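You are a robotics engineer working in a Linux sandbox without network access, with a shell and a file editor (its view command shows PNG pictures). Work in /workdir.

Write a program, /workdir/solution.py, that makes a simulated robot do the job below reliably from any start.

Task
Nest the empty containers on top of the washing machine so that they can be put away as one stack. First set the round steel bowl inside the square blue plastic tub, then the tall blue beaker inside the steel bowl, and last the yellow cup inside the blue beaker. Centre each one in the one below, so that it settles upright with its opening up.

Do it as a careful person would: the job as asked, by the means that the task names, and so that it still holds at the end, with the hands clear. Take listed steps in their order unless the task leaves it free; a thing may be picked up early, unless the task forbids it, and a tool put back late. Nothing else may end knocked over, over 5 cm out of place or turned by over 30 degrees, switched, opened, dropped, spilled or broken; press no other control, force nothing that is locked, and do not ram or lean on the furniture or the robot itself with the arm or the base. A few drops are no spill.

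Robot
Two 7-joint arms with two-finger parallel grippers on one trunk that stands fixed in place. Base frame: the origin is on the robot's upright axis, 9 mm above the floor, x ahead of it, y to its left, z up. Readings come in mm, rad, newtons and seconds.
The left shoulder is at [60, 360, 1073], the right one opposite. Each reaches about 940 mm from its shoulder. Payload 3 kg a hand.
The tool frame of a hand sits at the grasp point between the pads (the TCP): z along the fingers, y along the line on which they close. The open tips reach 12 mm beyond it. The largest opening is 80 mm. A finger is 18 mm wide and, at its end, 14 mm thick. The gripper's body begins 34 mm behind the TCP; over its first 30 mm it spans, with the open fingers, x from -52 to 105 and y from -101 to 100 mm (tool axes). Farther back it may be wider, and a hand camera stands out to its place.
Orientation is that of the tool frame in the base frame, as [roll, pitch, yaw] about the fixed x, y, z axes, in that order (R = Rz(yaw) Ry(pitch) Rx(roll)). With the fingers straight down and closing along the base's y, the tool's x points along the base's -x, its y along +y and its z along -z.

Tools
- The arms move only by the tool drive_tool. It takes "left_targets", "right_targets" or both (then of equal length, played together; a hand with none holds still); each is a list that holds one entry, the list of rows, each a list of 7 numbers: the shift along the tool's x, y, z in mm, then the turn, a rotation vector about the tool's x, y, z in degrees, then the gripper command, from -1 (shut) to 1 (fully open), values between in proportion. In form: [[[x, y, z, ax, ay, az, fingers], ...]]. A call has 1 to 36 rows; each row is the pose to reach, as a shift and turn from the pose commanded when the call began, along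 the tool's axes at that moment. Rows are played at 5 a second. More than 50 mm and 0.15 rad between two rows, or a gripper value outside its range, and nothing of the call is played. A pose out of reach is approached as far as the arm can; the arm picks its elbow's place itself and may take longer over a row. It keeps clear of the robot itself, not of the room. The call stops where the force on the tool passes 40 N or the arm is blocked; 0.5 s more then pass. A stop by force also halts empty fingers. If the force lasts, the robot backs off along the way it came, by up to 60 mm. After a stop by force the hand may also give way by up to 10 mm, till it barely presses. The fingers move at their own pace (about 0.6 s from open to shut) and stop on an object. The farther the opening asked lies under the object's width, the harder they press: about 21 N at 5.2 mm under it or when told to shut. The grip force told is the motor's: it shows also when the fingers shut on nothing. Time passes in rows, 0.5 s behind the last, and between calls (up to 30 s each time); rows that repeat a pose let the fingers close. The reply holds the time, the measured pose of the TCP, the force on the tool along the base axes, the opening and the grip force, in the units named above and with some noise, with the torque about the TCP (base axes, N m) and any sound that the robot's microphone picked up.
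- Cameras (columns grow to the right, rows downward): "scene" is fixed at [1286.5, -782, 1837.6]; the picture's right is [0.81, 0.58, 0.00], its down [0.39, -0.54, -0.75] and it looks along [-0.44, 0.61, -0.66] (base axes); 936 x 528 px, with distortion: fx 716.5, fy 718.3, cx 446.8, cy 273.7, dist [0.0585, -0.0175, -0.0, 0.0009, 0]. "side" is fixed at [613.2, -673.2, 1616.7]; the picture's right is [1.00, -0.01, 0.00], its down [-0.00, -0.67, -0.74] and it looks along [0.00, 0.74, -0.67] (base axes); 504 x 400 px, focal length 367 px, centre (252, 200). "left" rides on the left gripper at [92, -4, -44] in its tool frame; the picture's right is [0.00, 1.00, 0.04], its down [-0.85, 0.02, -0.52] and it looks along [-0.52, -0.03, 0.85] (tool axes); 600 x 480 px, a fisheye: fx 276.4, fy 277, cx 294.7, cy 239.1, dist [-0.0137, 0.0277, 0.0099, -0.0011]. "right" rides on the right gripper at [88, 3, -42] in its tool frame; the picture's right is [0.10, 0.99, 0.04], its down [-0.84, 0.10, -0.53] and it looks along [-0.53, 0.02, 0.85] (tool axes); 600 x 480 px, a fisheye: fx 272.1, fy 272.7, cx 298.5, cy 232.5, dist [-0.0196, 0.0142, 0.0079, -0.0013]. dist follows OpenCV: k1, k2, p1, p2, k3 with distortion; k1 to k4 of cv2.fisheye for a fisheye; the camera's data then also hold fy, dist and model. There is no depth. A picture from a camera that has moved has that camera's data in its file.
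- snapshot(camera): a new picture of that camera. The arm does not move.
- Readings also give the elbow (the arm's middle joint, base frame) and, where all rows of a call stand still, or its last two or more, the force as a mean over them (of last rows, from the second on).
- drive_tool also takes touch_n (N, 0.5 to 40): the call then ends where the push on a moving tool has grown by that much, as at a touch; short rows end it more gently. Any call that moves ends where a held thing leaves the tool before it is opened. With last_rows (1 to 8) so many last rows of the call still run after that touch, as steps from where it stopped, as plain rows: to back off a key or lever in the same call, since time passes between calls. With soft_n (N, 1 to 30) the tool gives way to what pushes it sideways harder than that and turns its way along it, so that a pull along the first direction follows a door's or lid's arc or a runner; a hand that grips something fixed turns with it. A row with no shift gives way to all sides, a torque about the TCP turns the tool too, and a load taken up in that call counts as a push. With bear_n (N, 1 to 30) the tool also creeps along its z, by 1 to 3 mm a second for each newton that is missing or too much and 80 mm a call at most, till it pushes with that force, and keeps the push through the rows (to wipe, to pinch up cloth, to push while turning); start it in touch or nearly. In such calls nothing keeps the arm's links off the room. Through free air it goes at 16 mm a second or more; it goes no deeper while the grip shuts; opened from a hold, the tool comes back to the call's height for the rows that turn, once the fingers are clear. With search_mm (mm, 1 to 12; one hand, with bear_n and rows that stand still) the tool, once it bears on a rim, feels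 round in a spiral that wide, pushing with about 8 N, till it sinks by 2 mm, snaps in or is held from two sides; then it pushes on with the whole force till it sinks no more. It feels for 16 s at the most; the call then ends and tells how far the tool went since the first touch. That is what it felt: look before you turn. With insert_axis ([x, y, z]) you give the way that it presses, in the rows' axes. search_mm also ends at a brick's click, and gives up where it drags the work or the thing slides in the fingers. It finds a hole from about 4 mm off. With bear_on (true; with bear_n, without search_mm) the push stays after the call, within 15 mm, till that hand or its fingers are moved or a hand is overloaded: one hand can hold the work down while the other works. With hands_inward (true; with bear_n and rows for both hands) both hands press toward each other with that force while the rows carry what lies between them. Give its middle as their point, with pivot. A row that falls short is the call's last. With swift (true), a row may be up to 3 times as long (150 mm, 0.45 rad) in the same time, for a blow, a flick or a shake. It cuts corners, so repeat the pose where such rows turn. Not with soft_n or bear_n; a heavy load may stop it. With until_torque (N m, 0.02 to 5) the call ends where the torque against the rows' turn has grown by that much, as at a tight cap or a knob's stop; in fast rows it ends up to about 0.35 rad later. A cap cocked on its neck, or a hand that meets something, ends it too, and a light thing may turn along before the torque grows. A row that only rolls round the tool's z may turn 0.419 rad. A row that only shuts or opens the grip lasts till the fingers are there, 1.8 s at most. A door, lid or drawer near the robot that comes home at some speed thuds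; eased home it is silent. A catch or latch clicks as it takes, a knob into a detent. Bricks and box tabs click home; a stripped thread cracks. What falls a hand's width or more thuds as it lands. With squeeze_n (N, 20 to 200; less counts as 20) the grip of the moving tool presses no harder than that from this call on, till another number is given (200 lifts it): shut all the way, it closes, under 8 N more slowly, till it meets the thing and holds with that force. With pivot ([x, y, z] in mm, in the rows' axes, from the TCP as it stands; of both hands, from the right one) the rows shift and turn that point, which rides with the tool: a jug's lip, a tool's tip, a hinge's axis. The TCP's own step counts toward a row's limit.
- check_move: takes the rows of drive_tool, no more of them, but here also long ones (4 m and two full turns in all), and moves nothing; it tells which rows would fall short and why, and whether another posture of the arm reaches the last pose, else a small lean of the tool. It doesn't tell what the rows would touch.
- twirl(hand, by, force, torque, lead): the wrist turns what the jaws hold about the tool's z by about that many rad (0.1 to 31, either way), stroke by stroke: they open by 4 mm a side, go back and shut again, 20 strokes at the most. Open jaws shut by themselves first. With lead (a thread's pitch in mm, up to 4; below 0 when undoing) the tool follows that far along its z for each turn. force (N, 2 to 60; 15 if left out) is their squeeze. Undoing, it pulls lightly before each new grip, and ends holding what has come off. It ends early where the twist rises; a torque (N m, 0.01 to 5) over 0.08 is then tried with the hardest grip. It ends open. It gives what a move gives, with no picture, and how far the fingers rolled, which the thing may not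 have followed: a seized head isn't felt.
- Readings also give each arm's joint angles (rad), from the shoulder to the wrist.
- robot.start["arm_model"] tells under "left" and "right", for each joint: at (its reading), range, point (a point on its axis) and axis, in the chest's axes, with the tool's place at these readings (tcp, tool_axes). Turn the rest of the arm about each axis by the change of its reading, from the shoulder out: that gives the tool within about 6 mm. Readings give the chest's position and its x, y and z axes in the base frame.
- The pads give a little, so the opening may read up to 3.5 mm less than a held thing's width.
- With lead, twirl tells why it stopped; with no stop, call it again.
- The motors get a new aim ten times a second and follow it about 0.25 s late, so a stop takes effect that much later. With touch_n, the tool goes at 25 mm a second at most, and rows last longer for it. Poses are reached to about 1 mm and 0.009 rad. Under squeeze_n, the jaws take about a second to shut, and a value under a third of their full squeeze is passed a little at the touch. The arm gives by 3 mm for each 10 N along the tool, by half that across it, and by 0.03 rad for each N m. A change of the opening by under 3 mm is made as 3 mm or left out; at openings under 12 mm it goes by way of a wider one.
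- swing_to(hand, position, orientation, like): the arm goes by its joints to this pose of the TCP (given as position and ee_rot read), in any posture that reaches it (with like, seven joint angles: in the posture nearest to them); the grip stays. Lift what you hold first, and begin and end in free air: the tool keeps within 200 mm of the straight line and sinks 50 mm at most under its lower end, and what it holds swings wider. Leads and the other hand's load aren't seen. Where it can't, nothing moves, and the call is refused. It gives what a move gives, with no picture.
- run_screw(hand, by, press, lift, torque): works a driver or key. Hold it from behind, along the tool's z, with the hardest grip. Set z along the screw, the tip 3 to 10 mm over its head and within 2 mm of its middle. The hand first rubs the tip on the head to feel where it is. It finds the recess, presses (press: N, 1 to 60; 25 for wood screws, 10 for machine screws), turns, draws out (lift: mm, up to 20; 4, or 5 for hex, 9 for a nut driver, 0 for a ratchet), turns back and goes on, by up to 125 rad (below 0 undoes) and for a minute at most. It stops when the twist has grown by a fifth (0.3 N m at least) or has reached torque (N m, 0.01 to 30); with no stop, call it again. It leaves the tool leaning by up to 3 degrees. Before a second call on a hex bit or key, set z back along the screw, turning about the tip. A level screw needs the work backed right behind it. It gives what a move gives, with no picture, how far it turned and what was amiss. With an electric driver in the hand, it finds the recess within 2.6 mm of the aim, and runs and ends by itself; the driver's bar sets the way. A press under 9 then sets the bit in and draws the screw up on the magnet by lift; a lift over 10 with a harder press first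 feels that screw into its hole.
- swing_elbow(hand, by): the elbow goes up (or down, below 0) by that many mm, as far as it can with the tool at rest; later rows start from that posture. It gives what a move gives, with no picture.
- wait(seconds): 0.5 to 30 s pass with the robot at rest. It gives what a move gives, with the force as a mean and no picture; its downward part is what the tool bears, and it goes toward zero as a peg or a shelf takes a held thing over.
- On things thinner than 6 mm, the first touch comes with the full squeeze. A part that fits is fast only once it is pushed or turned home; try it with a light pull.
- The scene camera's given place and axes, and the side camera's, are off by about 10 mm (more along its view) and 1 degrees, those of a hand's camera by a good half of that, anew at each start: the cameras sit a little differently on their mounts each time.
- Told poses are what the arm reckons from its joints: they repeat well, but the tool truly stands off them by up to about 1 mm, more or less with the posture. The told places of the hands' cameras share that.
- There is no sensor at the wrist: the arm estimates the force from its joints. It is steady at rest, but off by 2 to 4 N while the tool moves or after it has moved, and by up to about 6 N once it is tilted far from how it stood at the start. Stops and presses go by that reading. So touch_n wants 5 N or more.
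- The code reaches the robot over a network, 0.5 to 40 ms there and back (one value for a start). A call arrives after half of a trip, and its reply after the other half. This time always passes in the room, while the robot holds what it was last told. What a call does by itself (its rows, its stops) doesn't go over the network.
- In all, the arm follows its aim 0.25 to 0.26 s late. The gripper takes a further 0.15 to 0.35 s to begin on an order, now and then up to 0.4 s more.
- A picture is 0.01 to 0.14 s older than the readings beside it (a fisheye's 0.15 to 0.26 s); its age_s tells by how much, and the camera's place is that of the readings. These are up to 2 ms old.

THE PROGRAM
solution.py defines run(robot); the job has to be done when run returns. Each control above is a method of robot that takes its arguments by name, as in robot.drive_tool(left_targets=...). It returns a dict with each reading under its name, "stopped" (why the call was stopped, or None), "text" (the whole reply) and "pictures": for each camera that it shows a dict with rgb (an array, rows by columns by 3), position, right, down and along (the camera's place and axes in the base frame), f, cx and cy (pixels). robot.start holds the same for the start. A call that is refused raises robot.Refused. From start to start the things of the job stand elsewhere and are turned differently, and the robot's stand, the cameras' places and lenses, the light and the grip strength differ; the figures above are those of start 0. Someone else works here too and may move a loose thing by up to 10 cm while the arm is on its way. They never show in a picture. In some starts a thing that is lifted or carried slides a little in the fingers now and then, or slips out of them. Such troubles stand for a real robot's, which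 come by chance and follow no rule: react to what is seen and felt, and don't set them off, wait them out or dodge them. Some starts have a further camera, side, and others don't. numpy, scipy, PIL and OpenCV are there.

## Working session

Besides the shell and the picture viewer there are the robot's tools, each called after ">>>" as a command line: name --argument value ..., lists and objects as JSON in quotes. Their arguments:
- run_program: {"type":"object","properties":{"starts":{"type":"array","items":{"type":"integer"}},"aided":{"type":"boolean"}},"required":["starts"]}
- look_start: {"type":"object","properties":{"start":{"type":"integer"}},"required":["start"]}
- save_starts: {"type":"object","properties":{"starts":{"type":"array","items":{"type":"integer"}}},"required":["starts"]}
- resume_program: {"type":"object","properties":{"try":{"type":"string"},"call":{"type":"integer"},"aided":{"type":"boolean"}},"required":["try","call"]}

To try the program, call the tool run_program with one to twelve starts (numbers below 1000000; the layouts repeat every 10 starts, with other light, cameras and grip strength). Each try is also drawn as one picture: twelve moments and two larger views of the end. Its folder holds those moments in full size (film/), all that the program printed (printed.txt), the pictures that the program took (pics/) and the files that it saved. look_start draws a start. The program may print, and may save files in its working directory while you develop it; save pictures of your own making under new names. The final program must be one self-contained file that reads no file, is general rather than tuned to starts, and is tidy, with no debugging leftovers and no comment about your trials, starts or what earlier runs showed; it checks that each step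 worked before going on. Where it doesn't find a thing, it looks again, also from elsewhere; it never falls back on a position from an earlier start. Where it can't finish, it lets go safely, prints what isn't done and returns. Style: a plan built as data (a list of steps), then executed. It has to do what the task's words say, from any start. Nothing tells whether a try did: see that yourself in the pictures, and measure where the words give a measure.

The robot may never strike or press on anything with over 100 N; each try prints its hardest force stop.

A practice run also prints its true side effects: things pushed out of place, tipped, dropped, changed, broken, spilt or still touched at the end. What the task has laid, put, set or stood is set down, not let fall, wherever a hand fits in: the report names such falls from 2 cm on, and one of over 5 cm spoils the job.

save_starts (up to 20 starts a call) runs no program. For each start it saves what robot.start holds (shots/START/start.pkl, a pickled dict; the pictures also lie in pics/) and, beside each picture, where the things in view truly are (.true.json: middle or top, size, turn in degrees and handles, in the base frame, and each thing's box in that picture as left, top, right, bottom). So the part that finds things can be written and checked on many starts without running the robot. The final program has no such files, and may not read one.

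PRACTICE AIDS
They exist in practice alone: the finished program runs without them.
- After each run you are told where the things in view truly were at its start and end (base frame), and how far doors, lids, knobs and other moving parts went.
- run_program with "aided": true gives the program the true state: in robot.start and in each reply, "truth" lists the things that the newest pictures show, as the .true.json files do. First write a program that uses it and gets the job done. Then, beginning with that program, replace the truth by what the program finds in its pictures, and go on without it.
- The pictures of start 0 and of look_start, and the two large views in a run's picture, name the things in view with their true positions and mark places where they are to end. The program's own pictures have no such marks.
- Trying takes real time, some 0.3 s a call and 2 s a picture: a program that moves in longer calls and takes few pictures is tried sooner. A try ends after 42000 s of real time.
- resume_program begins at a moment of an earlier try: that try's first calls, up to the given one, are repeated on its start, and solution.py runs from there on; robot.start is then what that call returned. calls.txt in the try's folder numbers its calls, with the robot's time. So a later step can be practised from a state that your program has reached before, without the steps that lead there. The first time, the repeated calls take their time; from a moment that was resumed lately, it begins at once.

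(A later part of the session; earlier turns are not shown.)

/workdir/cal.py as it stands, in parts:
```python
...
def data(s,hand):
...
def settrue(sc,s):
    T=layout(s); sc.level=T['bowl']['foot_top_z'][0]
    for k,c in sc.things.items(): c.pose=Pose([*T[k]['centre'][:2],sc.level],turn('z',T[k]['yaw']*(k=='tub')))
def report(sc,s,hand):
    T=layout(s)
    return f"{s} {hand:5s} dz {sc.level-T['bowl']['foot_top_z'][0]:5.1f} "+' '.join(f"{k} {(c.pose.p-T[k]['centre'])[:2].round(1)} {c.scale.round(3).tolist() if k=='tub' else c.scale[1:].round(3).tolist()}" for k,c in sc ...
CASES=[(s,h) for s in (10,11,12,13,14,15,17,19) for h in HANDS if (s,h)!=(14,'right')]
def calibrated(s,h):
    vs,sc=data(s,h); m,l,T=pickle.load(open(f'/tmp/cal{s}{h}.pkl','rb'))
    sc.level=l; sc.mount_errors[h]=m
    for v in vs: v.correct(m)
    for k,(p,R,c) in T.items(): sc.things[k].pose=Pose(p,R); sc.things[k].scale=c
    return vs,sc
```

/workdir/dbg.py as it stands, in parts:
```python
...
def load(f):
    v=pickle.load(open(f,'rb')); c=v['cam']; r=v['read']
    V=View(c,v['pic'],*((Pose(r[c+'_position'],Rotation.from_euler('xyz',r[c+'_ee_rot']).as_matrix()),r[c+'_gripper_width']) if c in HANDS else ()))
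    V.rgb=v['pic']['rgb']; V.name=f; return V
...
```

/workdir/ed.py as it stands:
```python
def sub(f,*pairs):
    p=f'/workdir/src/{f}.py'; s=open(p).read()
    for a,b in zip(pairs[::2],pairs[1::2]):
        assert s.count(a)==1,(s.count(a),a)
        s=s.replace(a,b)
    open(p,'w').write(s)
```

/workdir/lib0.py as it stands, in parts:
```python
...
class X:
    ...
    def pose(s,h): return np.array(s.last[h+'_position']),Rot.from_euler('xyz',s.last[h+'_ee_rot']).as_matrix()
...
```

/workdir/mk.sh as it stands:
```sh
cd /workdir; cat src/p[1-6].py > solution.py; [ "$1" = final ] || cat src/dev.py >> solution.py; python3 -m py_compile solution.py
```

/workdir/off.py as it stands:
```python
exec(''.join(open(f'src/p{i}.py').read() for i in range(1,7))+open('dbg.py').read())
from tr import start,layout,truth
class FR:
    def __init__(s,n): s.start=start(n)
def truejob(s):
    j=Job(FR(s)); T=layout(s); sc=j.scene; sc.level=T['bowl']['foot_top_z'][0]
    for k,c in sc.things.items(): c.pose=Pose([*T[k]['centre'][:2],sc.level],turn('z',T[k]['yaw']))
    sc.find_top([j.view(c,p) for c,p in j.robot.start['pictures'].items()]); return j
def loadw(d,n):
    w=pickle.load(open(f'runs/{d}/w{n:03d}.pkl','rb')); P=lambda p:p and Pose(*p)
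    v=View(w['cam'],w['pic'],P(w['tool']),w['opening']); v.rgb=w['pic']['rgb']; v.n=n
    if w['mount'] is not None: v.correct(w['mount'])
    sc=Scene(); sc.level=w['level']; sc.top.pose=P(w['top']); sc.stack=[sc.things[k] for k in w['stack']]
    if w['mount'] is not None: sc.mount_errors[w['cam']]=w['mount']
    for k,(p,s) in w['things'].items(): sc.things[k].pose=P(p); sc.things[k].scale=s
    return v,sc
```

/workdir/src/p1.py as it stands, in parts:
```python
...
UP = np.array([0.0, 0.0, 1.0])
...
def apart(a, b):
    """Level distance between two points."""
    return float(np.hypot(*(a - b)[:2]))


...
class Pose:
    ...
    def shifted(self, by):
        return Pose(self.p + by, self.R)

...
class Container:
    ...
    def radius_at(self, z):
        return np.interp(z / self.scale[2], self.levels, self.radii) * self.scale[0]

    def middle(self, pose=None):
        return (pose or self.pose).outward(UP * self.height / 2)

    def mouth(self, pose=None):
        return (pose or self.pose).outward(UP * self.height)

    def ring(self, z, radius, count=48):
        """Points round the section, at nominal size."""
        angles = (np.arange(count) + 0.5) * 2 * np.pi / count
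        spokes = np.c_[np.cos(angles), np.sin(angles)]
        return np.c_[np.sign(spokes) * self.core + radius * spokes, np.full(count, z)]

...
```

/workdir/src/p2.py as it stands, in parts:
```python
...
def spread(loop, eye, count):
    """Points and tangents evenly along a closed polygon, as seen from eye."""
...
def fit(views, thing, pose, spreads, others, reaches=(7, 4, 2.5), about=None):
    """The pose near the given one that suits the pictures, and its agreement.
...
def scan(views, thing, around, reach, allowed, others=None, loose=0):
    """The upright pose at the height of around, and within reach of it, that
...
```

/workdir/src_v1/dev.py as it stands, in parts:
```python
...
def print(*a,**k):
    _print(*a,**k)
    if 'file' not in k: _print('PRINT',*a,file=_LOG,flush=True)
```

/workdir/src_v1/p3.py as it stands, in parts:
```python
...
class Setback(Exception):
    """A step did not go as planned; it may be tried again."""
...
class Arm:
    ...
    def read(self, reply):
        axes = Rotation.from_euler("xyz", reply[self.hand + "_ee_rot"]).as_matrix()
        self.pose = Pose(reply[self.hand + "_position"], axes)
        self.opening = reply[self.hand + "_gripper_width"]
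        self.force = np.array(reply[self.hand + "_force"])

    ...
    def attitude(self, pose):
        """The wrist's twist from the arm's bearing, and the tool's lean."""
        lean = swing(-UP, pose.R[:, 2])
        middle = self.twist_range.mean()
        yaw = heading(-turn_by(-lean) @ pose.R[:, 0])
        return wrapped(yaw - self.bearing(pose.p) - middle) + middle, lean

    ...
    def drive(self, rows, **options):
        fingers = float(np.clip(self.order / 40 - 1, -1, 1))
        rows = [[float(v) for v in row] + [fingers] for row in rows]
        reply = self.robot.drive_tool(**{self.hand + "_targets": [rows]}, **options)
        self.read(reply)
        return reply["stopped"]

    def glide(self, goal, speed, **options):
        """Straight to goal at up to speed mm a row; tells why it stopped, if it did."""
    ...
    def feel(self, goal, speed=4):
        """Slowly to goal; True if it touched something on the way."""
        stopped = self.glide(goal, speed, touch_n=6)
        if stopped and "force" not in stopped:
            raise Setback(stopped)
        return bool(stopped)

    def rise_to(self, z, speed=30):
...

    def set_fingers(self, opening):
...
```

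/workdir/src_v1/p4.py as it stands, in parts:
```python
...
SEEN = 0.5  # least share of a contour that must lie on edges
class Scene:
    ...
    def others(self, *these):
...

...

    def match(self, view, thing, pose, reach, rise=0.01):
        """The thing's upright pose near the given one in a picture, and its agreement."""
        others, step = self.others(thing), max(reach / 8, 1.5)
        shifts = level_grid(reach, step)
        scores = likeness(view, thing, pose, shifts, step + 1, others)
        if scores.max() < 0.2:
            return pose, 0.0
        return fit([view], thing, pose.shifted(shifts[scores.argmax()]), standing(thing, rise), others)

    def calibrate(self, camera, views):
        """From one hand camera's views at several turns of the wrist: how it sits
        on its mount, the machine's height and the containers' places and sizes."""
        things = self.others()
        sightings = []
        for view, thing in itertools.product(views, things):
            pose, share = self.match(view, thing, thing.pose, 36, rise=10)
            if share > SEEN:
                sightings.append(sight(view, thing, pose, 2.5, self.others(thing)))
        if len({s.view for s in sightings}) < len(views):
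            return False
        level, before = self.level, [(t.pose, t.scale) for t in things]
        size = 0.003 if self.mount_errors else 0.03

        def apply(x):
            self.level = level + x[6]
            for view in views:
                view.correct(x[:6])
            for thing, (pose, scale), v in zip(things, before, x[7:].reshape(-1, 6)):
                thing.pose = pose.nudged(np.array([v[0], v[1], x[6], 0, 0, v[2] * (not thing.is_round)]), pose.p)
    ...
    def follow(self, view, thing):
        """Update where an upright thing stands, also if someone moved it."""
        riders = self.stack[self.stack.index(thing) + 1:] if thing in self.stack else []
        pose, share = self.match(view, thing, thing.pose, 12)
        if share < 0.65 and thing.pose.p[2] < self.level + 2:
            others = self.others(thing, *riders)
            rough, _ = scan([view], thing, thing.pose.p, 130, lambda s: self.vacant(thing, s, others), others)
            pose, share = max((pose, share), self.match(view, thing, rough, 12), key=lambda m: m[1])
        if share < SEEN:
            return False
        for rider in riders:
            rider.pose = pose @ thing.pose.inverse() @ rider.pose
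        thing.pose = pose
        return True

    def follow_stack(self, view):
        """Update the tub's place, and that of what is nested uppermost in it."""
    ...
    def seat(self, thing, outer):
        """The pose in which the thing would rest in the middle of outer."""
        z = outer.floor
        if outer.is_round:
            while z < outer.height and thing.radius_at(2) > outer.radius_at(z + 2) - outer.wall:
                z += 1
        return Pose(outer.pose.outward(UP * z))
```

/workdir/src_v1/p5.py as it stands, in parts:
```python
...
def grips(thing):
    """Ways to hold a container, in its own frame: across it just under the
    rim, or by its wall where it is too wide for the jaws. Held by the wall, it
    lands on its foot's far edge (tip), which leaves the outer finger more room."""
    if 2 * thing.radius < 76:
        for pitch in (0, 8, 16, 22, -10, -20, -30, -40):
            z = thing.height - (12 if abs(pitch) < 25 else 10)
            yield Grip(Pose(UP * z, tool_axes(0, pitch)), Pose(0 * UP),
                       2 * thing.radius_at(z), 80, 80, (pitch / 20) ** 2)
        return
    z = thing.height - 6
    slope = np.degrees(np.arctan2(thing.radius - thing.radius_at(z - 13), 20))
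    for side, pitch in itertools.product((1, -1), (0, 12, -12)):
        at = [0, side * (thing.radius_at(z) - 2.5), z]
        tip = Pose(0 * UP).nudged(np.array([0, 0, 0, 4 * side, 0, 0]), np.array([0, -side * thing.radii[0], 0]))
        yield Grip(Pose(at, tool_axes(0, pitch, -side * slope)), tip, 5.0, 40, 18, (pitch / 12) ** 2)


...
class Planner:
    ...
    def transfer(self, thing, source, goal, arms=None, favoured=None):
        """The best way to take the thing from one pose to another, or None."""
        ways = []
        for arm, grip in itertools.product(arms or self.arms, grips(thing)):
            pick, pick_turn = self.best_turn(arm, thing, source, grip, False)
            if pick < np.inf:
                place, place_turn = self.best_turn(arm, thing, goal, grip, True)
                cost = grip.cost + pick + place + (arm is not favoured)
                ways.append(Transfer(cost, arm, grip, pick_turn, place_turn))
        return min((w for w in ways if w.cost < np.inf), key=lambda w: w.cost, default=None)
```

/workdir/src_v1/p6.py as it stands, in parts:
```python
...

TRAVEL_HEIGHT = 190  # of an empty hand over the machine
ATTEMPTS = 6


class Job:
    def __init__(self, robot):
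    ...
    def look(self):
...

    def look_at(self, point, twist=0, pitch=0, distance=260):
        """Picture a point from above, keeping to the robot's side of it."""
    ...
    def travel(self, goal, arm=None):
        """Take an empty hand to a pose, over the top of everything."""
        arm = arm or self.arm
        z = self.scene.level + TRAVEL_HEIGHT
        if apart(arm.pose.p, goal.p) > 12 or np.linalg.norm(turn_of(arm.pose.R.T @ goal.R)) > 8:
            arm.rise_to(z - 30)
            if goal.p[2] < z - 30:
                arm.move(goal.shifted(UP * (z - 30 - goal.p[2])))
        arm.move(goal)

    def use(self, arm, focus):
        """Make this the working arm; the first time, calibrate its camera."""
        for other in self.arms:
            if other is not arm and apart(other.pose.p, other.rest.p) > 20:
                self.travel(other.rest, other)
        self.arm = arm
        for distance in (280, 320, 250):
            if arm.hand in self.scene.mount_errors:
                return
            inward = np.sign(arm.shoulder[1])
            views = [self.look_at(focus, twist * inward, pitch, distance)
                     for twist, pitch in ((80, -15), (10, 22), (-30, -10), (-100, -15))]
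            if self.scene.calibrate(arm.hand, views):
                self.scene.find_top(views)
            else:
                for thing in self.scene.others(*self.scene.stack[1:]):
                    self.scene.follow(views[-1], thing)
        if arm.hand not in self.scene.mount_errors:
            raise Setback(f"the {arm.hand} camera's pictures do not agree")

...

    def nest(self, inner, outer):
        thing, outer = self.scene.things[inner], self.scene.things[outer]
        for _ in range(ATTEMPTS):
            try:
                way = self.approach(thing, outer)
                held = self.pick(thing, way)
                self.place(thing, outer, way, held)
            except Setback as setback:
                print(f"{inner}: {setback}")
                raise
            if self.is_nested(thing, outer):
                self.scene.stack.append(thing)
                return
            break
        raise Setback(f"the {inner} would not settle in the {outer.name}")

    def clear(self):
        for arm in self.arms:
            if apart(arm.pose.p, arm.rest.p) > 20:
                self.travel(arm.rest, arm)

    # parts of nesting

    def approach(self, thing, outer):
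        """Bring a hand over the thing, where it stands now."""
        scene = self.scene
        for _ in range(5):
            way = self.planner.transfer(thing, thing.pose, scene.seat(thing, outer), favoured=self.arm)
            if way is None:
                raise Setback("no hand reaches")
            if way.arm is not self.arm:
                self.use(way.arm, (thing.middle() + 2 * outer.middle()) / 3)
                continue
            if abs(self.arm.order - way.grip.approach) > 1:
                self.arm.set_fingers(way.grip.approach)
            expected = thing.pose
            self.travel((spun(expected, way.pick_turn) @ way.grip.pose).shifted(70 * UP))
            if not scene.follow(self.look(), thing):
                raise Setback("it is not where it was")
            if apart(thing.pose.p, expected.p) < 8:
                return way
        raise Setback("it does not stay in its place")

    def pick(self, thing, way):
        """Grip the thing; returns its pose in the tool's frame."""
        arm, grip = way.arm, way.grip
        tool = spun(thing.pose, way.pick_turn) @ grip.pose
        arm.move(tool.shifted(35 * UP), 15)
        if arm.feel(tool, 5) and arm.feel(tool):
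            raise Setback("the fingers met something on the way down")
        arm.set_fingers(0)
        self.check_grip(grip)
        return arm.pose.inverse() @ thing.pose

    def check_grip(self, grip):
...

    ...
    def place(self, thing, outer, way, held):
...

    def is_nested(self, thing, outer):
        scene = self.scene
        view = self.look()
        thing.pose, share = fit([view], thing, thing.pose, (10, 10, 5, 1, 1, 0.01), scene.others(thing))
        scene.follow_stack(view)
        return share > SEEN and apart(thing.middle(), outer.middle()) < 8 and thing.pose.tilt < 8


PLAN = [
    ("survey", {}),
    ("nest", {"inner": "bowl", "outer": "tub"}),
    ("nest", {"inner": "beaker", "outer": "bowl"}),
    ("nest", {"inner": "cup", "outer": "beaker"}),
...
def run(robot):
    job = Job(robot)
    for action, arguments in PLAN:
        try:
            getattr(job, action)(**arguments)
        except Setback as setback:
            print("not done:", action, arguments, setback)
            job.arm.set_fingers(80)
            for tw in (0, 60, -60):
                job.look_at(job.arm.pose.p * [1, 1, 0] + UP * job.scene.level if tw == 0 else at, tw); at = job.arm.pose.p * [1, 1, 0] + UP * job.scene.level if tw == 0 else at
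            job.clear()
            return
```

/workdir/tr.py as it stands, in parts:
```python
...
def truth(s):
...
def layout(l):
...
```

```bash
cd /workdir && export OMP_NUM_THREADS=1 OPENBLAS_NUM_THREADS=1 && python3 - <<'E'
from ed import sub
sub('p1','''        self.lip = self.levels[-1], self.radii[-1] - wall
''','',
'[(0, 24.5), (2, 25.5), (75, 29.7)]','[(0, 25.3), (75.2, 29.7)]',
'[(0, 26), (2, 27), (95, 32.7)]','[(0, 27.8), (95.3, 32.7)]',
'[(0, 30), (6, 39), (22, 52.5), (56, 63.5)], 2.0','[(0, 32), (6, 40), (22, 53), (56, 63)], 1.2',
'[(0, 3), (70, 3)], 3, 4, hue=(-1, 0, 1), core=(72, 82)','[(0, 2.7), (69.6, 2.7)], 2.7, 4, hue=(-1, 0, 1), core=(72, 82)')
sub('p2','thing.ring(*thing.lip, 96)[::-1], eye, count * 2 // 3)','lip[::-1], eye, count * 2 // 3)',
'        rim, along = spread(lip','        lip = thing.ring(thing.levels[-1], thing.radii[-1] - thing.wall, 96)\n        rim, along = spread(lip')
sub('p4','else 0.03','else 0.02')
E
cat > t9.py <<'E'
exec(open('off.py').read()+open('cal.py').read())
import sys
from multiprocessing import Pool
def one(a):
    (s,h),sub=a
    vs,sc=data(s,h); ok=sc.calibrate(h,[vs[i] for i in sub]); T=layout(s)
    m=pickle.load(open(f'/tmp/cal{s}{h}.pkl','rb'))[0]
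    return [ok,sc.level-T['bowl']['foot_top_z'][0],*[apart(c.pose.p,T[k]['centre']) for k,c in sc.things.items()],*[100*(c.scale[0]-1) for c in sc.things.values()],*(sc.mount_errors.get(h,m)-m)],report(sc,s,h)
with Pool(2) as P:
  for sub in eval(sys.argv[1]):
    R=P.map(one,[(c,sub) for c in CASES]); A=np.array([r[0] for r in R],float); ok=A[:,0]>0
    print(sub,ok.sum(),'\n rms',np.sqrt((A[ok,1:]**2).mean(0)),'\n max',abs(A[ok,1:]).max(0))
    if len(sys.argv)>2:
        for r in R: print(r[0][0],r[1])
E
time python3 t9.py "[range(10),(0,2,4,7),(0,1,3,5,8),(1,2,5,8),(1,3,4,5,8),(0,3,4,7,9),(1,2,4,7)]"
```

```text
range(0, 10) 14 
 rms [0.83 0.87 1.08 0.92 1.5  0.28 0.91 1.07 0.86 0.14 0.24 0.34 0.05 0.03 0.05] 
 max [1.54 1.73 1.74 1.53 2.88 0.71 2.08 2.05 1.2  0.33 0.55 0.75 0.09 0.06 0.15]
(0, 2, 4, 7) 15 
 rms [0.77 1.02 1.37 1.59 2.13 0.24 0.77 0.88 1.26 0.67 0.45 0.66 0.1  0.14 0.17] 
 max [1.65 2.16 2.39 4.56 6.86 0.7  1.57 1.63 3.52 1.95 0.82 1.35 0.16 0.4  0.4 ]
(0, 1, 3, 5, 8) 14 
 rms [1.23 1.01 1.38 1.17 2.31 0.54 1.05 1.01 1.09 0.34 0.83 0.95 0.08 0.07 0.13] 
 max [3.35 1.75 2.76 1.77 5.69 1.09 3.05 1.76 2.8  0.57 1.69 1.58 0.2  0.14 0.28]
(1, 2, 5, 8) 15 
 rms [1.18 1.4  1.6  1.58 3.96 1.51 1.02 1.51 1.16 0.63 0.71 1.   0.09 0.13 0.16] 
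 max [ 2.34  2.81  3.03  2.93 14.11  3.66  2.68  2.31  2.67  1.53  1.61  1.86  0.16  0.27  0.43]
(1, 3, 4, 5, 8) 14 
 rms [0.97 1.03 1.41 1.48 4.03 0.77 1.23 1.18 1.05 0.39 0.53 0.43 0.05 0.09 0.11] 
 max [ 1.83  2.13  2.47  2.68 13.86  1.7   2.81  2.13  2.37  0.82  0.96  0.98  0.12  0.18  0.28]
(0, 3, 4, 7, 9) 14 
 rms [0.85 0.96 1.17 1.22 1.4  0.38 0.91 0.94 1.02 0.28 0.46 0.51 0.09 0.04 0.06] 
 max [1.8  1.79 1.69 2.8  3.11 0.76 1.88 1.79 1.45 0.61 0.82 1.11 0.15 0.06 0.15]
(1, 2, 4, 7) 15 
 rms [0.94 1.22 1.52 1.56 4.04 1.74 1.18 1.1  1.05 0.65 0.47 0.95 0.11 0.15 0.17] 
 max [ 1.67  2.54  2.84  3.17 14.67  6.5   2.67  1.81  2.49  1.85  1.02  2.37  0.24  0.39  0.37]
real	1m30.146s
user	2m47.682s
sys	0m2.451s
```

```bash
cd /workdir && export OMP_NUM_THREADS=1 OPENBLAS_NUM_THREADS=1 && python3 - <<'E'
from ed import sub
sub('p3','''        reply = self.robot.drive_tool(**{self.hand + "_targets": [rows]}, **options)
''','''        try:
            reply = self.robot.drive_tool(**{self.hand + "_targets": [rows]}, **options)
        except self.robot.Refused as refusal:
            raise Setback(f"a move was refused: {refusal}") from refusal
''')
sub('p4','''        things = self.others()
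        sightings = []
''','''        things = [t for t in self.others() if t.pose.tilt < 5]

        def enough(sightings):
            return any(sum(s.thing is t for s in sightings) >= len(views) - 1 for t in things)

        sightings = []
''',
'''        if len({s.view for s in sightings}) < len(views):
            return False
        level''','''        if not enough(sightings):
            return False
        level''',
'''            if len({s.view for s in sightings}) < len(views):
''','''            if not enough(sightings):
''',
'size = 0.003 if self.mount_errors else 0.02','size = 0.002 if self.mount_errors else 0.005',
'def match(self, view, thing, pose, reach, rise=0.01)','def match(self, view, thing, pose, reach, rise=0.5)',
'if share < 0.65 and thing.pose.p[2] < self.level + 2:','if share < 0.65:',
'''            rough, _ = scan([view], thing, thing.pose.p, 130,''','''            around = np.array([*thing.pose.p[:2], self.level])
            rough, _ = scan([view], thing, around, 130,''',
'''        if outer.is_round:
            while z < outer.height and thing.radius_at(2) > outer.radius_at(z + 2) - outer.wall:
                z += 1
''','''        if outer.radius < thing.radius + 10:  # a close fit wedges part of the way down
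            z = outer.height - 0.68 * thing.height
''')
sub('p5','z = thing.height - (12 if abs(pitch) < 25 else 10)','z = thing.height - np.interp(abs(pitch), (16, 40), (0.17 * thing.height, 9))',
'(arm is not favoured)','2 * (arm is not favoured)')
s=open('src/p6.py').read()
a=s.index('        for distance in (280, 320, 250):'); b=s.index('            if self.scene.calibrate(')
s=s[:a]+'''        for extra in (0, 40, 80):
            if arm.hand in self.scene.mount_errors:
                return
            inward = np.sign(arm.shoulder[1])
            views = [self.look_at(focus, twist * inward, pitch, distance + extra)
                     for twist, pitch, distance in CALIBRATION_VIEWS]
'''+s[b:]
a=s.index('    def nest(self'); b=s.index('    def clear(self')
s=s[:a]+'''    def nest(self, inner, outer):
        thing, outer = self.scene.things[inner], self.scene.things[outer]
        for _ in range(ATTEMPTS):
            try:
                way = self.approach(thing, outer)
                held = self.pick(thing, way)
                self.place(thing, outer, way, held)
                if self.is_nested(thing, outer):
                    self.scene.stack.append(thing)
                    return
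                raise Setback("it has not settled upright in the middle")
            except Setback as setback:
                print(f"{inner}: {setback}")
                self.let_go()
                self.find(thing)
        raise Setback(f"the {inner} would not settle in the {outer.name}")

    def let_go(self):
        arm = self.arm
        if arm.order < 1 and arm.opening > 1:
            arm.feel(arm.pose.shifted(UP * (self.scene.level + 20 - arm.pose.p[2])))
        if arm.order < 1:
            arm.set_fingers(min(arm.opening + 16, 80))
        arm.rise_to(self.scene.level + TRAVEL_HEIGHT)
        arm.set_fingers(80)

    def find(self, thing):
        scene = self.scene
        for twist in (0, 60, -60):
            view = self.look_at(thing.middle(), twist, 0, 300)
            scene.follow_stack(view)
            if scene.follow(view, thing):
                return
        self.view("scene")
        raise Setback(f"the {thing.name} is not to be found")

'''+s[b:]
a=s.index('    def is_nested('); b=s.index('PLAN = [')
s=s[:a]+'''    def is_nested(self, thing, outer):
        scene, arm = self.scene, self.arm
        twist, _ = arm.attitude(arm.pose)
        views = [self.look(), self.look_at(thing.mouth(), twist - np.copysign(70, twist), 0, 170)]
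        thing.pose, share = max((fit(views, thing, thing.pose.shifted(-sunk * UP), (10, 10, 5, 2, 2, 0.01),
                                     scene.others(thing)) for sunk in (0, 6, 12, 18)), key=lambda m: m[1])
        scene.follow_stack(views[-1])
        print(thing.name, share, thing.middle() - outer.middle(), thing.pose.tilt, thing.middle())
        return share > SEEN and apart(thing.middle(), outer.middle()) < 8 and thing.pose.tilt < 8


'''+s[b:]
a=s.index('            job.arm.set_fingers(80)\n            for tw'); b=s.index('            job.clear()')
s=s[:a]+s[b:]
s=s.replace('''ATTEMPTS = 6
''','''ATTEMPTS = 6
CALIBRATION_VIEWS = (  # wrist's twist toward the other arm, pitch, distance
    (80, -15, 330), (30, 25, 330), (0, -15, 190), (-40, 20, 200), (-100, -20, 300))
''').replace('TRAVEL_HEIGHT = 190','TRAVEL_HEIGHT = 175')
s=s.replace('''        z = self.scene.level + TRAVEL_HEIGHT
        if apart''','''        z = self.scene.level + TRAVEL_HEIGHT - 5
        if apart''').replace('z - 30','z')
s=s.replace('''        arm.set_fingers(0)
        self.check_grip(grip)
''','''        expected = thing.pose
        thing.pose, share = self.scene.match(self.look(), thing, expected, 4)
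        if share < 0.35 or apart(thing.pose.p, expected.p) > 6:
            raise Setback("it is not between the fingers")
        arm.set_fingers(0)
        self.check_grip(grip)
''')
open('src/p6.py','w').write(s)
E
sh mk.sh
```

```text
(no output)
```

>>> run_program --starts '[1,2,3,4,5,7]'

```text
start 1: the program ran to its end; ended at 212 s after 84 calls; force stops 0; side effects: none; picture: runs/009_start1/film.png
truly, at the start (base frame, mm): steel bowl middle [845.0, -31.0, 883.0], turned 71.0 degrees; dryer cup top [744.0, 154.0, 859.0], turned 50.0 degrees; tooth mug middle [771.0, 326.0, 902.0], turned 66.0 degrees; soda bowl top [845.0, -31.0, 859.0], turned 71.0 degrees; rinsing cup middle [552.0, 157.0, 892.0], turned -1.0 degrees; tooth mug top [771.0, 326.0, 860.0], turned 66.0 degrees; toothpaste tube middle [577.0, 706.0, 1366.0], turned -37.0 degrees; serum pump bottle middle [525.0, 742.0, 1329.0], turned -40.0 degrees; serum pump bottle pump middle [523.0, 739.0, 1394.0], slid to -0.0 (shut 0.0, open 12.0); lip balm jar middle [470.0, 785.0, 1303.0], turned -42.0 degrees; lip balm jar lid middle [470.0, 785.0, 1313.0], turned -42.0 degrees; dryer water tank middle [744.0, 154.0, 890.0], turned 50.0 degrees; washing machine programme dial middle [637.0, -26.0, 767.0], turned to -0.0 degrees (shut 0.0, open 240.0)
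truly, at the end (base frame, mm): steel bowl middle [747.0, 157.0, 887.0], turned 107.0 degrees; dryer cup top [744.0, 154.0, 859.0], turned 50.0 degrees; tooth mug middle [749.0, 157.0, 910.0], turned 92.0 degrees; soda bowl top [747.0, 157.0, 863.0], turned 107.0 degrees; rinsing cup middle [749.0, 157.0, 934.0], turned 18.0 degrees; tooth mug top [749.0, 157.0, 868.0], turned 92.0 degrees; serum pump bottle middle [525.0, 742.0, 1329.0], turned -40.0 degrees; lip balm jar middle [470.0, 785.0, 1303.0], turned -42.0 degrees; lip balm jar lid middle [470.0, 785.0, 1313.0], turned -42.0 degrees; toothpaste tube middle [577.0, 706.0, 1366.0], turned -37.0 degrees; basin tap lever middle [501.0, 804.0, 998.0], turned to -0.0 degrees (shut 0.0, open 22.0); serum pump bottle pump middle [523.0, 739.0, 1394.0], slid to -0.0 (shut 0.0, open 12.0); cough syrup bottle middle [340.0, 888.0, 1337.0], turned -18.0 degrees; baby oil bottle middle [302.0, 911.0, 1326.0], turned -23.0 degrees; cough syrup bottle cap middle [340.0, 888.0, 1380.0], turned -18.0 degrees; basin plug middle [573.0, 789.0, 865.0], turned -28.0 degrees
truly, parts that move: serum pump bottle pump slides from 0 (shut) to 12 (open) mm: -0 at the start, -0 to -0 on the way, -0 at the end; washing machine programme dial turns from 0 (shut) to 240 (open) degrees: -0 at the start, -0 to -0 on the way, -0 at the end; basin tap lever turns from 0 (shut) to 22 (open) degrees: -0 at the start, -0 to -0 on the way, -0 at the end; washing machine detergent drawer slides from 0 (shut) to 240 (open) mm: 0 at the start, 0 to 0 on the way, 0 at the end; sensor soap dispenser power button slides from 0 (shut) to 3 (open) mm: -0 at the start, -0 to -0 on the way, -0 at the end; washing machine start button slides from 0 (shut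) to 3 (open) mm: -0 at the start, -0 to -0 on the way, -0 at the end
bowl 0.7944664031503013 [ 3.3  3.8 -3.6] 0.9898609464601206 [747.5 156.1 885.4]
beaker 0.9963369963366983 [ 0.8  0.5 25. ] 0.14258565191118594 [748.4 156.6 911. ]
cup 0.9651162790697674 [-0.4  0.4 24.6] 0.4409079469578822 [748.9 156.6 935.8]

start 2: the program ran to its end; ended at 212 s after 84 calls; force stops 0; side effects: none; picture: runs/009_start2/film.png
truly, at the start (base frame, mm): steel bowl middle [905.0, -259.0, 873.0], turned 41.0 degrees; dryer cup top [760.0, 9.0, 849.0], turned -141.0 degrees; tooth mug middle [809.0, 259.0, 893.0], turned 37.0 degrees; soda bowl top [905.0, -259.0, 849.0], turned 41.0 degrees; rinsing cup middle [655.0, -72.0, 883.0], turned -130.0 degrees; tooth mug top [809.0, 259.0, 850.0], turned 37.0 degrees; toothpaste tube middle [700.0, 567.0, 1356.0], turned -48.0 degrees
truly, at the end (base frame, mm): steel bowl middle [761.0, 12.0, 877.0], turned 106.0 degrees; dryer cup top [760.0, 9.0, 849.0], turned -141.0 degrees; tooth mug middle [762.0, 12.0, 901.0], turned 35.0 degrees; soda bowl top [761.0, 12.0, 853.0], turned 106.0 degrees; rinsing cup middle [762.0, 12.0, 934.0], turned -160.0 degrees; tooth mug top [762.0, 12.0, 858.0], turned 35.0 degrees; toothpaste tube middle [700.0, 567.0, 1356.0], turned -48.0 degrees; basin tap lever middle [642.0, 678.0, 988.0], turned to -0.0 degrees (shut 0.0, open 22.0); right shower door middle [253.0, 862.0, 1172.0], turned to 26.6 degrees (shut 0.0, open 36.0)
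truly, parts that move: basin tap lever turns from 0 (shut) to 22 (open) degrees: -0 at the start, -0 to -0 on the way, -0 at the end; right shower door turns from 0 (shut) to 36 (open) degrees: 26.6 at the start, 26.6 to 26.6 on the way, 26.6 at the end; washing machine programme dial turns from 0 (shut) to 240 (open) degrees: -0 at the start, -0 to -0 on the way, -0 at the end; washing machine detergent drawer slides from 0 (shut) to 240 (open) mm: 0 at the start, 0 to 0 on the way, 0 at the end; washing machine start button slides from 0 (shut) to 3 (open) mm: -0 at the start, -0 to -0 on the way, -0 at the end; sensor soap dispenser power button slides from 0 (shut) to 3 (open) mm: -0 at the start, -0 to -0 on the way, -0 at the end; washer water valve turns from -90 (shut) to 0 (open) degrees: 0 at the start, 0 to 0 on the way, 0 at the end
bowl 0.7916666666666666 [ 1.7  4.4 -3.8] 0.3068215270673208 [762.1  14.8 876.8]
beaker 0.703448275873642 [-0.3  0.8 25.1] 0.028937170460508994 [761.8  13.  900. ]
cup 0.8385416666693102 [ 0.7 -3.1 34.4] 2.6841839972282733 [762.8  10.9 934.4]

start 3: the program ran to its end; ended at 208 s after 84 calls; force stops 0; side effects: none; picture: runs/009_start3/film.png
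truly, at the start (base frame, mm): steel bowl middle [869.0, -105.0, 884.0], turned 2.0 degrees; dryer cup top [717.0, 89.0, 860.0], turned 156.0 degrees; tooth mug middle [832.0, 328.0, 904.0], turned -124.0 degrees; soda bowl top [869.0, -105.0, 860.0], turned 2.0 degrees; rinsing cup middle [548.0, 274.0, 894.0], turned -145.0 degrees; tooth mug top [832.0, 328.0, 861.0], turned -124.0 degrees; toothpaste tube middle [590.0, 647.0, 1367.0], turned -43.0 degrees; basin tap lever middle [523.0, 752.0, 1000.0], turned to -0.0 degrees (shut 0.0, open 22.0)
truly, at the end (base frame, mm): steel bowl middle [715.0, 90.0, 888.0], turned 45.0 degrees; dryer cup top [717.0, 88.0, 860.0], turned 156.0 degrees; tooth mug middle [711.0, 90.0, 912.0], turned -135.0 degrees; soda bowl top [715.0, 90.0, 864.0], turned 45.0 degrees; rinsing cup middle [711.0, 90.0, 947.0], turned -153.0 degrees; tooth mug top [711.0, 90.0, 869.0], turned -135.0 degrees; basin tap lever middle [523.0, 752.0, 1000.0], turned to -0.0 degrees (shut 0.0, open 22.0); toothpaste tube middle [590.0, 647.0, 1367.0], turned -43.0 degrees; basin plug middle [607.0, 676.0, 867.0], turned -9.0 degrees; cleaning cloth middle [428.0, 840.0, 869.0], its own corners [[332.0, 785.0, 830.0], [361.0, 861.0, 857.0], [545.0, 862.0, 869.0], [423.0, 796.0, 882.0]], 23% lying open; right shower door middle [120.0, 903.0, 1183.0], turned to 26.6 degrees (shut 0.0, open 36.0)
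truly, parts that move: basin tap lever turns from 0 (shut) to 22 (open) degrees: -0 at the start, -0 to -0 on the way, -0 at the end; right shower door turns from 0 (shut) to 36 (open) degrees: 26.6 at the start, 26.6 to 26.6 on the way, 26.6 at the end; washing machine programme dial turns from 0 (shut) to 240 (open) degrees: -0 at the start, -0 to -0 on the way, -0 at the end; sensor soap dispenser power button slides from 0 (shut) to 3 (open) mm: -0 at the start, -0 to -0 on the way, -0 at the end; washing machine detergent drawer slides from 0 (shut) to 240 (open) mm: 0 at the start, 0 to 0 on the way, 0 at the end; washing machine start button slides from 0 (shut) to 3 (open) mm: -0 at the start, -0 to -0 on the way, -0 at the end; electric toothbrush button slides from 0 (shut) to 3 (open) mm: -0 at the start, -0 to -0 on the way, -0 at the end; washer water valve turns from -90 (shut) to 0 (open) degrees: 0 at the start, 0 to 0 on the way, 0 at the end
bowl 0.574626865670218 [ 1.   4.3 -5.6] 3.8916463005882806 [717.4  92.7 885.8]
beaker 0.8808664259723713 [-1.6  0.  26.8] 0.10195967049220685 [711.8  90.6 912.1]
cup 0.8406593406425396 [-0.6 -1.8 34.7] 1.0909671529158358 [710.9  89.8 946.8]

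start 4: the program ran to its end; ended at 181 s after 80 calls; force stops 0; side effects: none; picture: runs/009_start4/film.png
truly, at the start (base frame, mm): steel bowl middle [578.0, 414.0, 874.0], turned 102.0 degrees; dryer cup top [557.0, 638.0, 850.0], turned -16.0 degrees; tooth mug middle [472.0, 846.0, 893.0], turned 173.0 degrees; soda bowl top [578.0, 414.0, 850.0], turned 102.0 degrees; rinsing cup middle [373.0, 487.0, 883.0], turned 20.0 degrees; tooth mug top [472.0, 846.0, 851.0], turned 173.0 degrees; dryer water tank middle [557.0, 638.0, 881.0], turned -16.0 degrees
truly, at the end (base frame, mm): steel bowl middle [558.0, 644.0, 878.0], turned 125.0 degrees; dryer cup top [558.0, 637.0, 850.0], turned -16.0 degrees; tooth mug middle [560.0, 644.0, 901.0], turned 142.0 degrees; soda bowl top [558.0, 644.0, 854.0], turned 125.0 degrees; rinsing cup middle [560.0, 644.0, 926.0], turned -7.0 degrees; tooth mug top [560.0, 644.0, 859.0], turned 142.0 degrees; toothpaste tube middle [67.0, 916.0, 1357.0], turned -5.0 degrees; serum pump bottle middle [4.0, 919.0, 1320.0], turned -8.0 degrees; washing machine plug middle [479.0, 984.0, 1056.0], turned -7.0 degrees; dryer water tank middle [558.0, 637.0, 881.0], turned -16.0 degrees; lip balm jar middle [-67.0, 927.0, 1294.0], turned -10.0 degrees; basin plug middle [101.0, 948.0, 856.0], turned 5.0 degrees; washing machine cord middle [477.0, 966.0, 904.0]
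truly, parts that move: washer water valve turns from -90 (shut) to 0 (open) degrees: 0 at the start, 0 to 0 on the way, 0 at the end; sensor soap dispenser power button slides from 0 (shut) to 3 (open) mm: -0 at the start, -0 to -0 on the way, -0 at the end; washing machine programme dial turns from 0 (shut) to 240 (open) degrees: -0 at the start, -0 to -0 on the way, -0 at the end; washing machine detergent drawer slides from 0 (shut) to 240 (open) mm: 0 at the start, 0 to 0 on the way, 0 at the end; washing machine start button slides from 0 (shut) to 3 (open) mm: -0 at the start, -0 to -0 on the way, -0 at the end
bowl 0.7166666666666666 [-0.4  5.7 -2.4] 2.28338492432913 [557.3 643.5 877.8]
beaker 0.7453183520718614 [-0.7  0.2 24.1] 0.42378152171204037 [556.4 644.3 902.2]
cup 0.7719298245609122 [ 0.4 -0.9 24.7] 1.6026358193699524 [560.1 642.9 926.9]

start 5: the program ran to its end; ended at 181 s after 73 calls; force stops 0; side effects: none; picture: runs/009_start5/film.png
truly, at the start (base frame, mm): steel bowl middle [765.0, -159.0, 871.0], turned 30.0 degrees; dryer cup top [856.0, 134.0, 847.0], turned 12.0 degrees; tooth mug middle [686.0, 82.0, 890.0], turned -112.0 degrees; soda bowl top [765.0, -159.0, 847.0], turned 30.0 degrees; rinsing cup middle [568.0, 4.0, 880.0], turned 24.0 degrees; tooth mug top [686.0, 82.0, 848.0], turned -112.0 degrees; dryer water tank middle [856.0, 134.0, 878.0], turned 12.0 degrees; toothpaste tube middle [689.0, 596.0, 1354.0], turned -49.0 degrees
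truly, at the end (base frame, mm): steel bowl middle [858.0, 134.0, 875.0], turned 40.0 degrees; dryer cup top [856.0, 134.0, 847.0], turned 12.0 degrees; tooth mug middle [859.0, 134.0, 898.0], turned -104.0 degrees; soda bowl top [858.0, 134.0, 851.0], turned 40.0 degrees; rinsing cup middle [859.0, 134.0, 923.0], turned 45.0 degrees; tooth mug top [859.0, 134.0, 856.0], turned -104.0 degrees; serum pump bottle middle [646.0, 642.0, 1317.0], turned -52.0 degrees; toothpaste tube middle [689.0, 596.0, 1354.0], turned -49.0 degrees; basin tap lever middle [635.0, 708.0, 986.0], turned to -0.0 degrees (shut 0.0, open 22.0)
truly, parts that move: washing machine detergent drawer slides from 0 (shut) to 240 (open) mm: 0 at the start, 0 to 0 on the way, 0 at the end; washing machine programme dial turns from 0 (shut) to 240 (open) degrees: -0 at the start, -0 to -0 on the way, -0 at the end; washer water valve turns from -90 (shut) to 0 (open) degrees: 0 at the start, 0 to 0 on the way, 0 at the end; washing machine start button slides from 0 (shut) to 3 (open) mm: -0 at the start, -0 to -0 on the way, -0 at the end; sensor soap dispenser power button slides from 0 (shut) to 3 (open) mm: -0 at the start, -0 to -0 on the way, -0 at the end; basin tap lever turns from 0 (shut) to 22 (open) degrees: -0 at the start, -0 to -0 on the way, -0 at the end
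bowl 0.8023255813968871 [ 2.1  0.8 -3.5] 0.21613581674417368 [857.7 135.9 873.3]
beaker 0.8410596026477987 [ 0.2 -0.4 24.3] 0.26621936646134053 [859.  135.  897.5]
cup 0.7977528089813838 [-1.7 -0.9 27.1] 0.9800930585127902 [857.  133.9 924.3]

start 7: the program ran to its end; ended at 186 s after 81 calls; force stops 0; side effects: none; picture: runs/009_start7/film.png
truly, at the start (base frame, mm): steel bowl middle [793.0, -59.0, 879.0], turned -92.0 degrees; dryer cup top [716.0, 142.0, 855.0], turned 135.0 degrees; tooth mug middle [679.0, 296.0, 899.0], turned -84.0 degrees; soda bowl top [793.0, -59.0, 855.0], turned -92.0 degrees; rinsing cup middle [533.0, 154.0, 889.0], turned -24.0 degrees; tooth mug top [679.0, 296.0, 856.0], turned -84.0 degrees; toothpaste tube middle [636.0, 630.0, 1362.0], turned -47.0 degrees; serum pump bottle middle [591.0, 675.0, 1325.0], turned -51.0 degrees; lip balm jar middle [544.0, 728.0, 1299.0], turned -52.0 degrees; lip balm jar lid middle [544.0, 728.0, 1309.0], turned -52.0 degrees; dryer water tank middle [716.0, 142.0, 886.0], turned 135.0 degrees; washing machine programme dial middle [564.0, -100.0, 763.0], turned to -0.0 degrees (shut 0.0, open 240.0); basin tap lever middle [578.0, 741.0, 994.0], turned to -0.0 degrees (shut 0.0, open 22.0); laundry capsule middle [895.0, 29.0, 861.0], turned 95.0 degrees; laundry capsule middle [870.0, 99.0, 861.0], turned 68.0 degrees
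truly, at the end (base frame, mm): steel bowl middle [715.0, 145.0, 883.0], turned 32.0 degrees; dryer cup top [716.0, 142.0, 855.0], turned 135.0 degrees; tooth mug middle [718.0, 143.0, 907.0], turned -118.0 degrees; soda bowl top [715.0, 145.0, 859.0], turned 32.0 degrees; rinsing cup middle [718.0, 143.0, 931.0], turned -15.0 degrees; tooth mug top [718.0, 143.0, 864.0], turned -118.0 degrees; lip balm jar middle [544.0, 728.0, 1299.0], turned -52.0 degrees; lip balm jar lid middle [544.0, 728.0, 1309.0], turned -52.0 degrees; serum pump bottle middle [591.0, 675.0, 1325.0], turned -51.0 degrees; basin tap lever middle [578.0, 741.0, 994.0], turned to -0.0 degrees (shut 0.0, open 22.0); toothpaste tube middle [636.0, 630.0, 1362.0], turned -47.0 degrees; right shower door middle [188.0, 924.0, 1178.0], turned to 26.6 degrees (shut 0.0, open 36.0); cleaning cloth middle [490.0, 836.0, 864.0], its own corners [[390.0, 790.0, 824.0], [426.0, 863.0, 851.0], [608.0, 849.0, 863.0], [481.0, 793.0, 876.0]], 23% lying open
truly, parts that move: washing machine programme dial turns from 0 (shut) to 240 (open) degrees: -0 at the start, -0 to -0 on the way, -0 at the end; basin tap lever turns from 0 (shut) to 22 (open) degrees: -0 at the start, -0 to -0 on the way, -0 at the end; washer water valve turns from -90 (shut) to 0 (open) degrees: 0 at the start, 0 to 0 on the way, 0 at the end; sensor soap dispenser power button slides from 0 (shut) to 3 (open) mm: -0 at the start, -0 to -0 on the way, -0 at the end; washing machine detergent drawer slides from 0 (shut) to 240 (open) mm: 0 at the start, 0 to 0 on the way, 0 at the end; washing machine start button slides from 0 (shut) to 3 (open) mm: -0 at the start, -0 to -0 on the way, -0 at the end; right shower door turns from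 0 (shut) to 36 (open) degrees: 26.6 at the start, 26.6 to 26.6 on the way, 26.6 at the end
bowl 0.7708333333333334 [-0.8  3.6 -2.6] 1.194159657317867 [714.4 145.8 881.9]
beaker 0.9850746268673095 [ 1.7 -2.2 23.2] 0.03455073202209419 [716.9 143.2 905.8]
cup 0.8837209302325582 [ 0.4 -0.7 25.4] 0.4881974706431519 [717.7 142.9 930.3]
```

```bash
cd /workdir && for s in 1 2 3 4 5 7; do echo == $s; grep -E "measure_hold|scan \(\(v[0-9]+\),|transfer|left the|PRINT.*:" runs/009_start$s/log.txt | sed -E 's/ tilt 0.0//g; s/ +/ /g; s/transfer \(., /T /; s/measure_hold \(., /H /' | cut -c1-150; done
```

```text
== 1
 T bowl, P[852. -36. 850.], P[750. 150. 854.]) -> (9.99, right, grip[0.21, -0.26, -0.94], 68, 84) 0.3s
 T bowl, P[844.8 -32.7 853.8], P[744.4 152.4 857.8]) -> (10.82, right, grip[0.21, 0.26, -0.94], 340, 14) 0.3s
 H v12, bowl, P[14.3 41.3 63.2] tilt 160.4) -> P[15.2 41.8 63.5] tilt 159.8 0.0s
 T beaker, P[772.2 324.8 853.8], P[747.8 156.3 861.3]) -> (2.66, left, grip[0.0, 0.0, -1.0], -2, 26) 0.3s
 T beaker, P[771.3 325.2 854.6], P[747.4 156.4 862. ]) -> (0.66, left, grip[0.0, 0.0, -1.0], -2, 26) 0.3s
 H v22, beaker, P[ 0.5 -0.4 79.1] tilt 179.8) -> P[ 0.5 -0.5 77.4] tilt 178.9 0.0s
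 T cup, P[553.1 156.1 854.6], P[748.4 156.6 907.5]) -> (4.31, left, grip[0.0, 0.0, -1.0], 338, 356) 0.5s
 H v27, cup, P[-0.2 -0.3 63. ] tilt 179.9) -> P[ 0.1 -0.2 61.2] tilt 178.6 0.0s
== 2
 T bowl, P[ 906. -274. 850.], P[750. -10. 854.]) -> (8.99, right, grip[0.0, -0.27, -0.96], 70, 76) 0.2s
 T bowl, P[ 904.5 -257.4 845.9], P[760.8 10.5 849.9]) -> (6.33, right, grip[0.0, 0.27, -0.96], 300, -2) 0.2s
 H v12, bowl, P[-0.2 41.9 63.9] tilt 163.9) -> P[ 4.8 41.4 63. ] tilt 163.6 0.0s
 T beaker, P[809.3 261.1 845.9], P[762.2 14.8 852.9]) -> (3.30, left, grip[0.28, 0.0, -0.96], 352, 348) 0.3s
 T beaker, P[809.5 260. 844.4], P[761.2 12.4 851.5]) -> (1.39, left, grip[0.28, 0.0, -0.96], 352, 350) 0.3s
 H v22, beaker, P[21.7 0.1 76.2] tilt 163.9) -> P[21.3 -0.1 76.8] tilt 164.5 0.0s
 T cup, P[654.3 -72.8 844.4], P[761.8 13. 896.6]) -> (5.11, left, grip[0.28, 0.0, -0.96], 6, 336) 0.5s
 H v27, cup, P[17.8 -0.7 59.5] tilt 163.7) -> P[18.2 -0. 59.2] tilt 163.6 0.0s
== 3
 T bowl, P[ 870. -104. 850.], P[720. 100. 854.]) -> (8.46, right, grip[0.0, -0.27, -0.96], 84, 120) 0.2s
 T bowl, P[ 868.7 -105.7 856.6], P[717. 89. 860.6]) -> (6.28, right, grip[0.0, -0.27, -0.96], 84, 116) 0.2s
 H v12, bowl, P[ 0.5 -43. 64.8] tilt 164.2) -> P[ -5.8 -44.2 65.8] tilt 163.2 0.0s
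 T beaker, P[831.4 328.2 856.6], P[715.8 93.1 861.9]) -> (3.19, left, grip[0.14, 0.0, -0.99], -2, 346) 0.3s
 T beaker, P[831.6 327.7 856.3], P[712.3 90.4 861.6]) -> (1.21, left, grip[0.14, 0.0, -0.99], -2, 346) 0.3s
 H v22, beaker, P[11.5 0.4 77.2] tilt 171.8) -> P[10.9 0.2 77.7] tilt 173.4 0.0s
 T cup, P[548.3 274.1 856.3], P[711.8 90.6 908.5]) -> (4.30, left, grip[0.0, 0.0, -1.0], 350, 342) 0.5s
 H v27, cup, P[-0.1 0.1 62.6] tilt 179.9) -> P[ 0.4 -0.1 61.4] tilt 179.3 0.0s
== 4
 T bowl, P[566. 416. 850.], P[560. 650. 854.]) -> (8.49, left, grip[-0.21, 0.26, -0.94], -2, 16) 0.3s
 T bowl, P[577.5 415. 845.9], P[557.1 638.7 849.9]) -> (5.33, left, grip[0.0, 0.27, -0.96], 0, 24) 0.3s
 scan ((v10), bowl, [577.5 415. 845.9], 130) -> (P[631.5 427. 845.9], 0.37) 0.0s
 T bowl, P[634.9 427.8 846. ], P[557.1 638.7 849.9]) -> (5.33, left, grip[0.0, 0.27, -0.96], 0, 24) 0.3s
 scan ((v11), bowl, [634.9 427.8 845.9], 130) -> (P[664.9 433.8 845.9], 0.48) 0.0s
 T bowl, P[663.1 433.1 846. ], P[557.1 638.7 849.9]) -> (5.33, left, grip[0.0, 0.27, -0.96], 2, 24) 0.3s
 H v14, bowl, P[ 1.7 42.6 64.9] tilt 163.7) -> P[ 4.4 40.9 63.6] tilt 162.5 0.0s
 T beaker, P[471.4 846.1 845.9], P[556.4 643.1 854. ]) -> (0.37, left, grip[0.0, 0.0, -1.0], 58, 28) 0.4s
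 H v19, beaker, P[ 0.4 -0.5 79.3] tilt 179.7) -> P[ 0.4 -0.3 78.5] tilt 179.4 0.0s
 T cup, P[372.6 486.7 845.9], P[556.4 644.3 898.4]) -> (4.26, left, grip[0.0, 0.0, -1.0], 22, 354) 0.4s
 H v24, cup, P[ 0.1 0.7 63.3] tilt 179.7) -> P[ 0.8 0.6 61.4] tilt 179.0 0.0s
== 5
 T bowl, P[ 764. -158. 850.], P[860. 130. 854.]) -> (9.44, left, grip[0.0, -0.27, -0.96], 44, 52) 0.3s
 T bowl, P[ 765.5 -158.1 841.7], P[856.1 135.1 845.7]) -> (7.07, left, grip[0.0, -0.27, -0.96], 44, 52) 0.3s
 H v12, bowl, P[ -1.5 -42.9 64.9] tilt 164.1) -> P[ -2.1 -42.2 65.6] tilt 162.7 0.0s
 T beaker, P[686.3 82.3 841.7], P[857.8 135.9 849.3]) -> (2.20, left, grip[0.37, 0.0, -0.93], 336, 344) 0.4s
 H v17, beaker, P[29.5 0.4 75.5] tilt 158.2) -> P[30.2 -0.3 74.6] tilt 158.1 0.0s
 T cup, P[567.4 4.4 841.7], P[859. 135.1 893.9]) -> (6.84, left, grip[0.37, 0.0, -0.93], 324, 344) 0.4s
 H v22, cup, P[22.7 0.4 57.8] tilt 158.2) -> P[22.7 0.1 57.6] tilt 158.0 0.0s
== 7
 T bowl, P[798. -54. 850.], P[720. 150. 854.]) -> (9.02, left, grip[0.0, 0.27, -0.96], 240, 356) 0.4s
 T bowl, P[793.4 -57.7 850.3], P[715.4 142.7 854.3]) -> (7.04, left, grip[0.0, 0.27, -0.96], 280, 356) 0.3s
 scan ((v10), bowl, [793.4 -57.7 850.3], 130) -> (P[ 781.4 -111.7 850.3], 0.42) 0.0s
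 T bowl, P[ 780.3 -114.1 850.6], P[715.4 142.7 854.3]) -> (6.16, left, grip[0.0, 0.27, -0.96], 246, 356) 0.3s
 scan ((v11), bowl, [ 780.3 -114.1 850.3], 130) -> (P[ 774.3 -150.1 850.3], 0.38) 0.0s
 T bowl, P[ 773.7 -148.1 850.6], P[715.4 142.7 854.3]) -> (7.10, left, grip[0.0, 0.27, -0.96], 238, 356) 0.3s
 H v14, bowl, P[-0.9 42.3 65.9] tilt 163.9) -> P[ 2. 40.3 64.5] tilt 163.7 0.0s
 T beaker, P[677.6 296.2 850.3], P[714.8 145.5 857.9]) -> (0.46, left, grip[0.0, 0.0, -1.0], 352, 318) 0.3s
 H v19, beaker, P[ 0.1 0.3 78.9] tilt 179.9) -> P[ 1.3 0.1 77. ] tilt 178.7 0.0s
 T cup, P[532.9 153.9 850.3], P[716.9 143.2 902.1]) -> (4.31, left, grip[0.0, 0.0, -1.0], 336, 344) 0.5s
 H v24, cup, P[-0.3 0.7 63.2] tilt 179.8) -> P[ 0.2 0.6 61.2] tilt 178.7 0.0s
```

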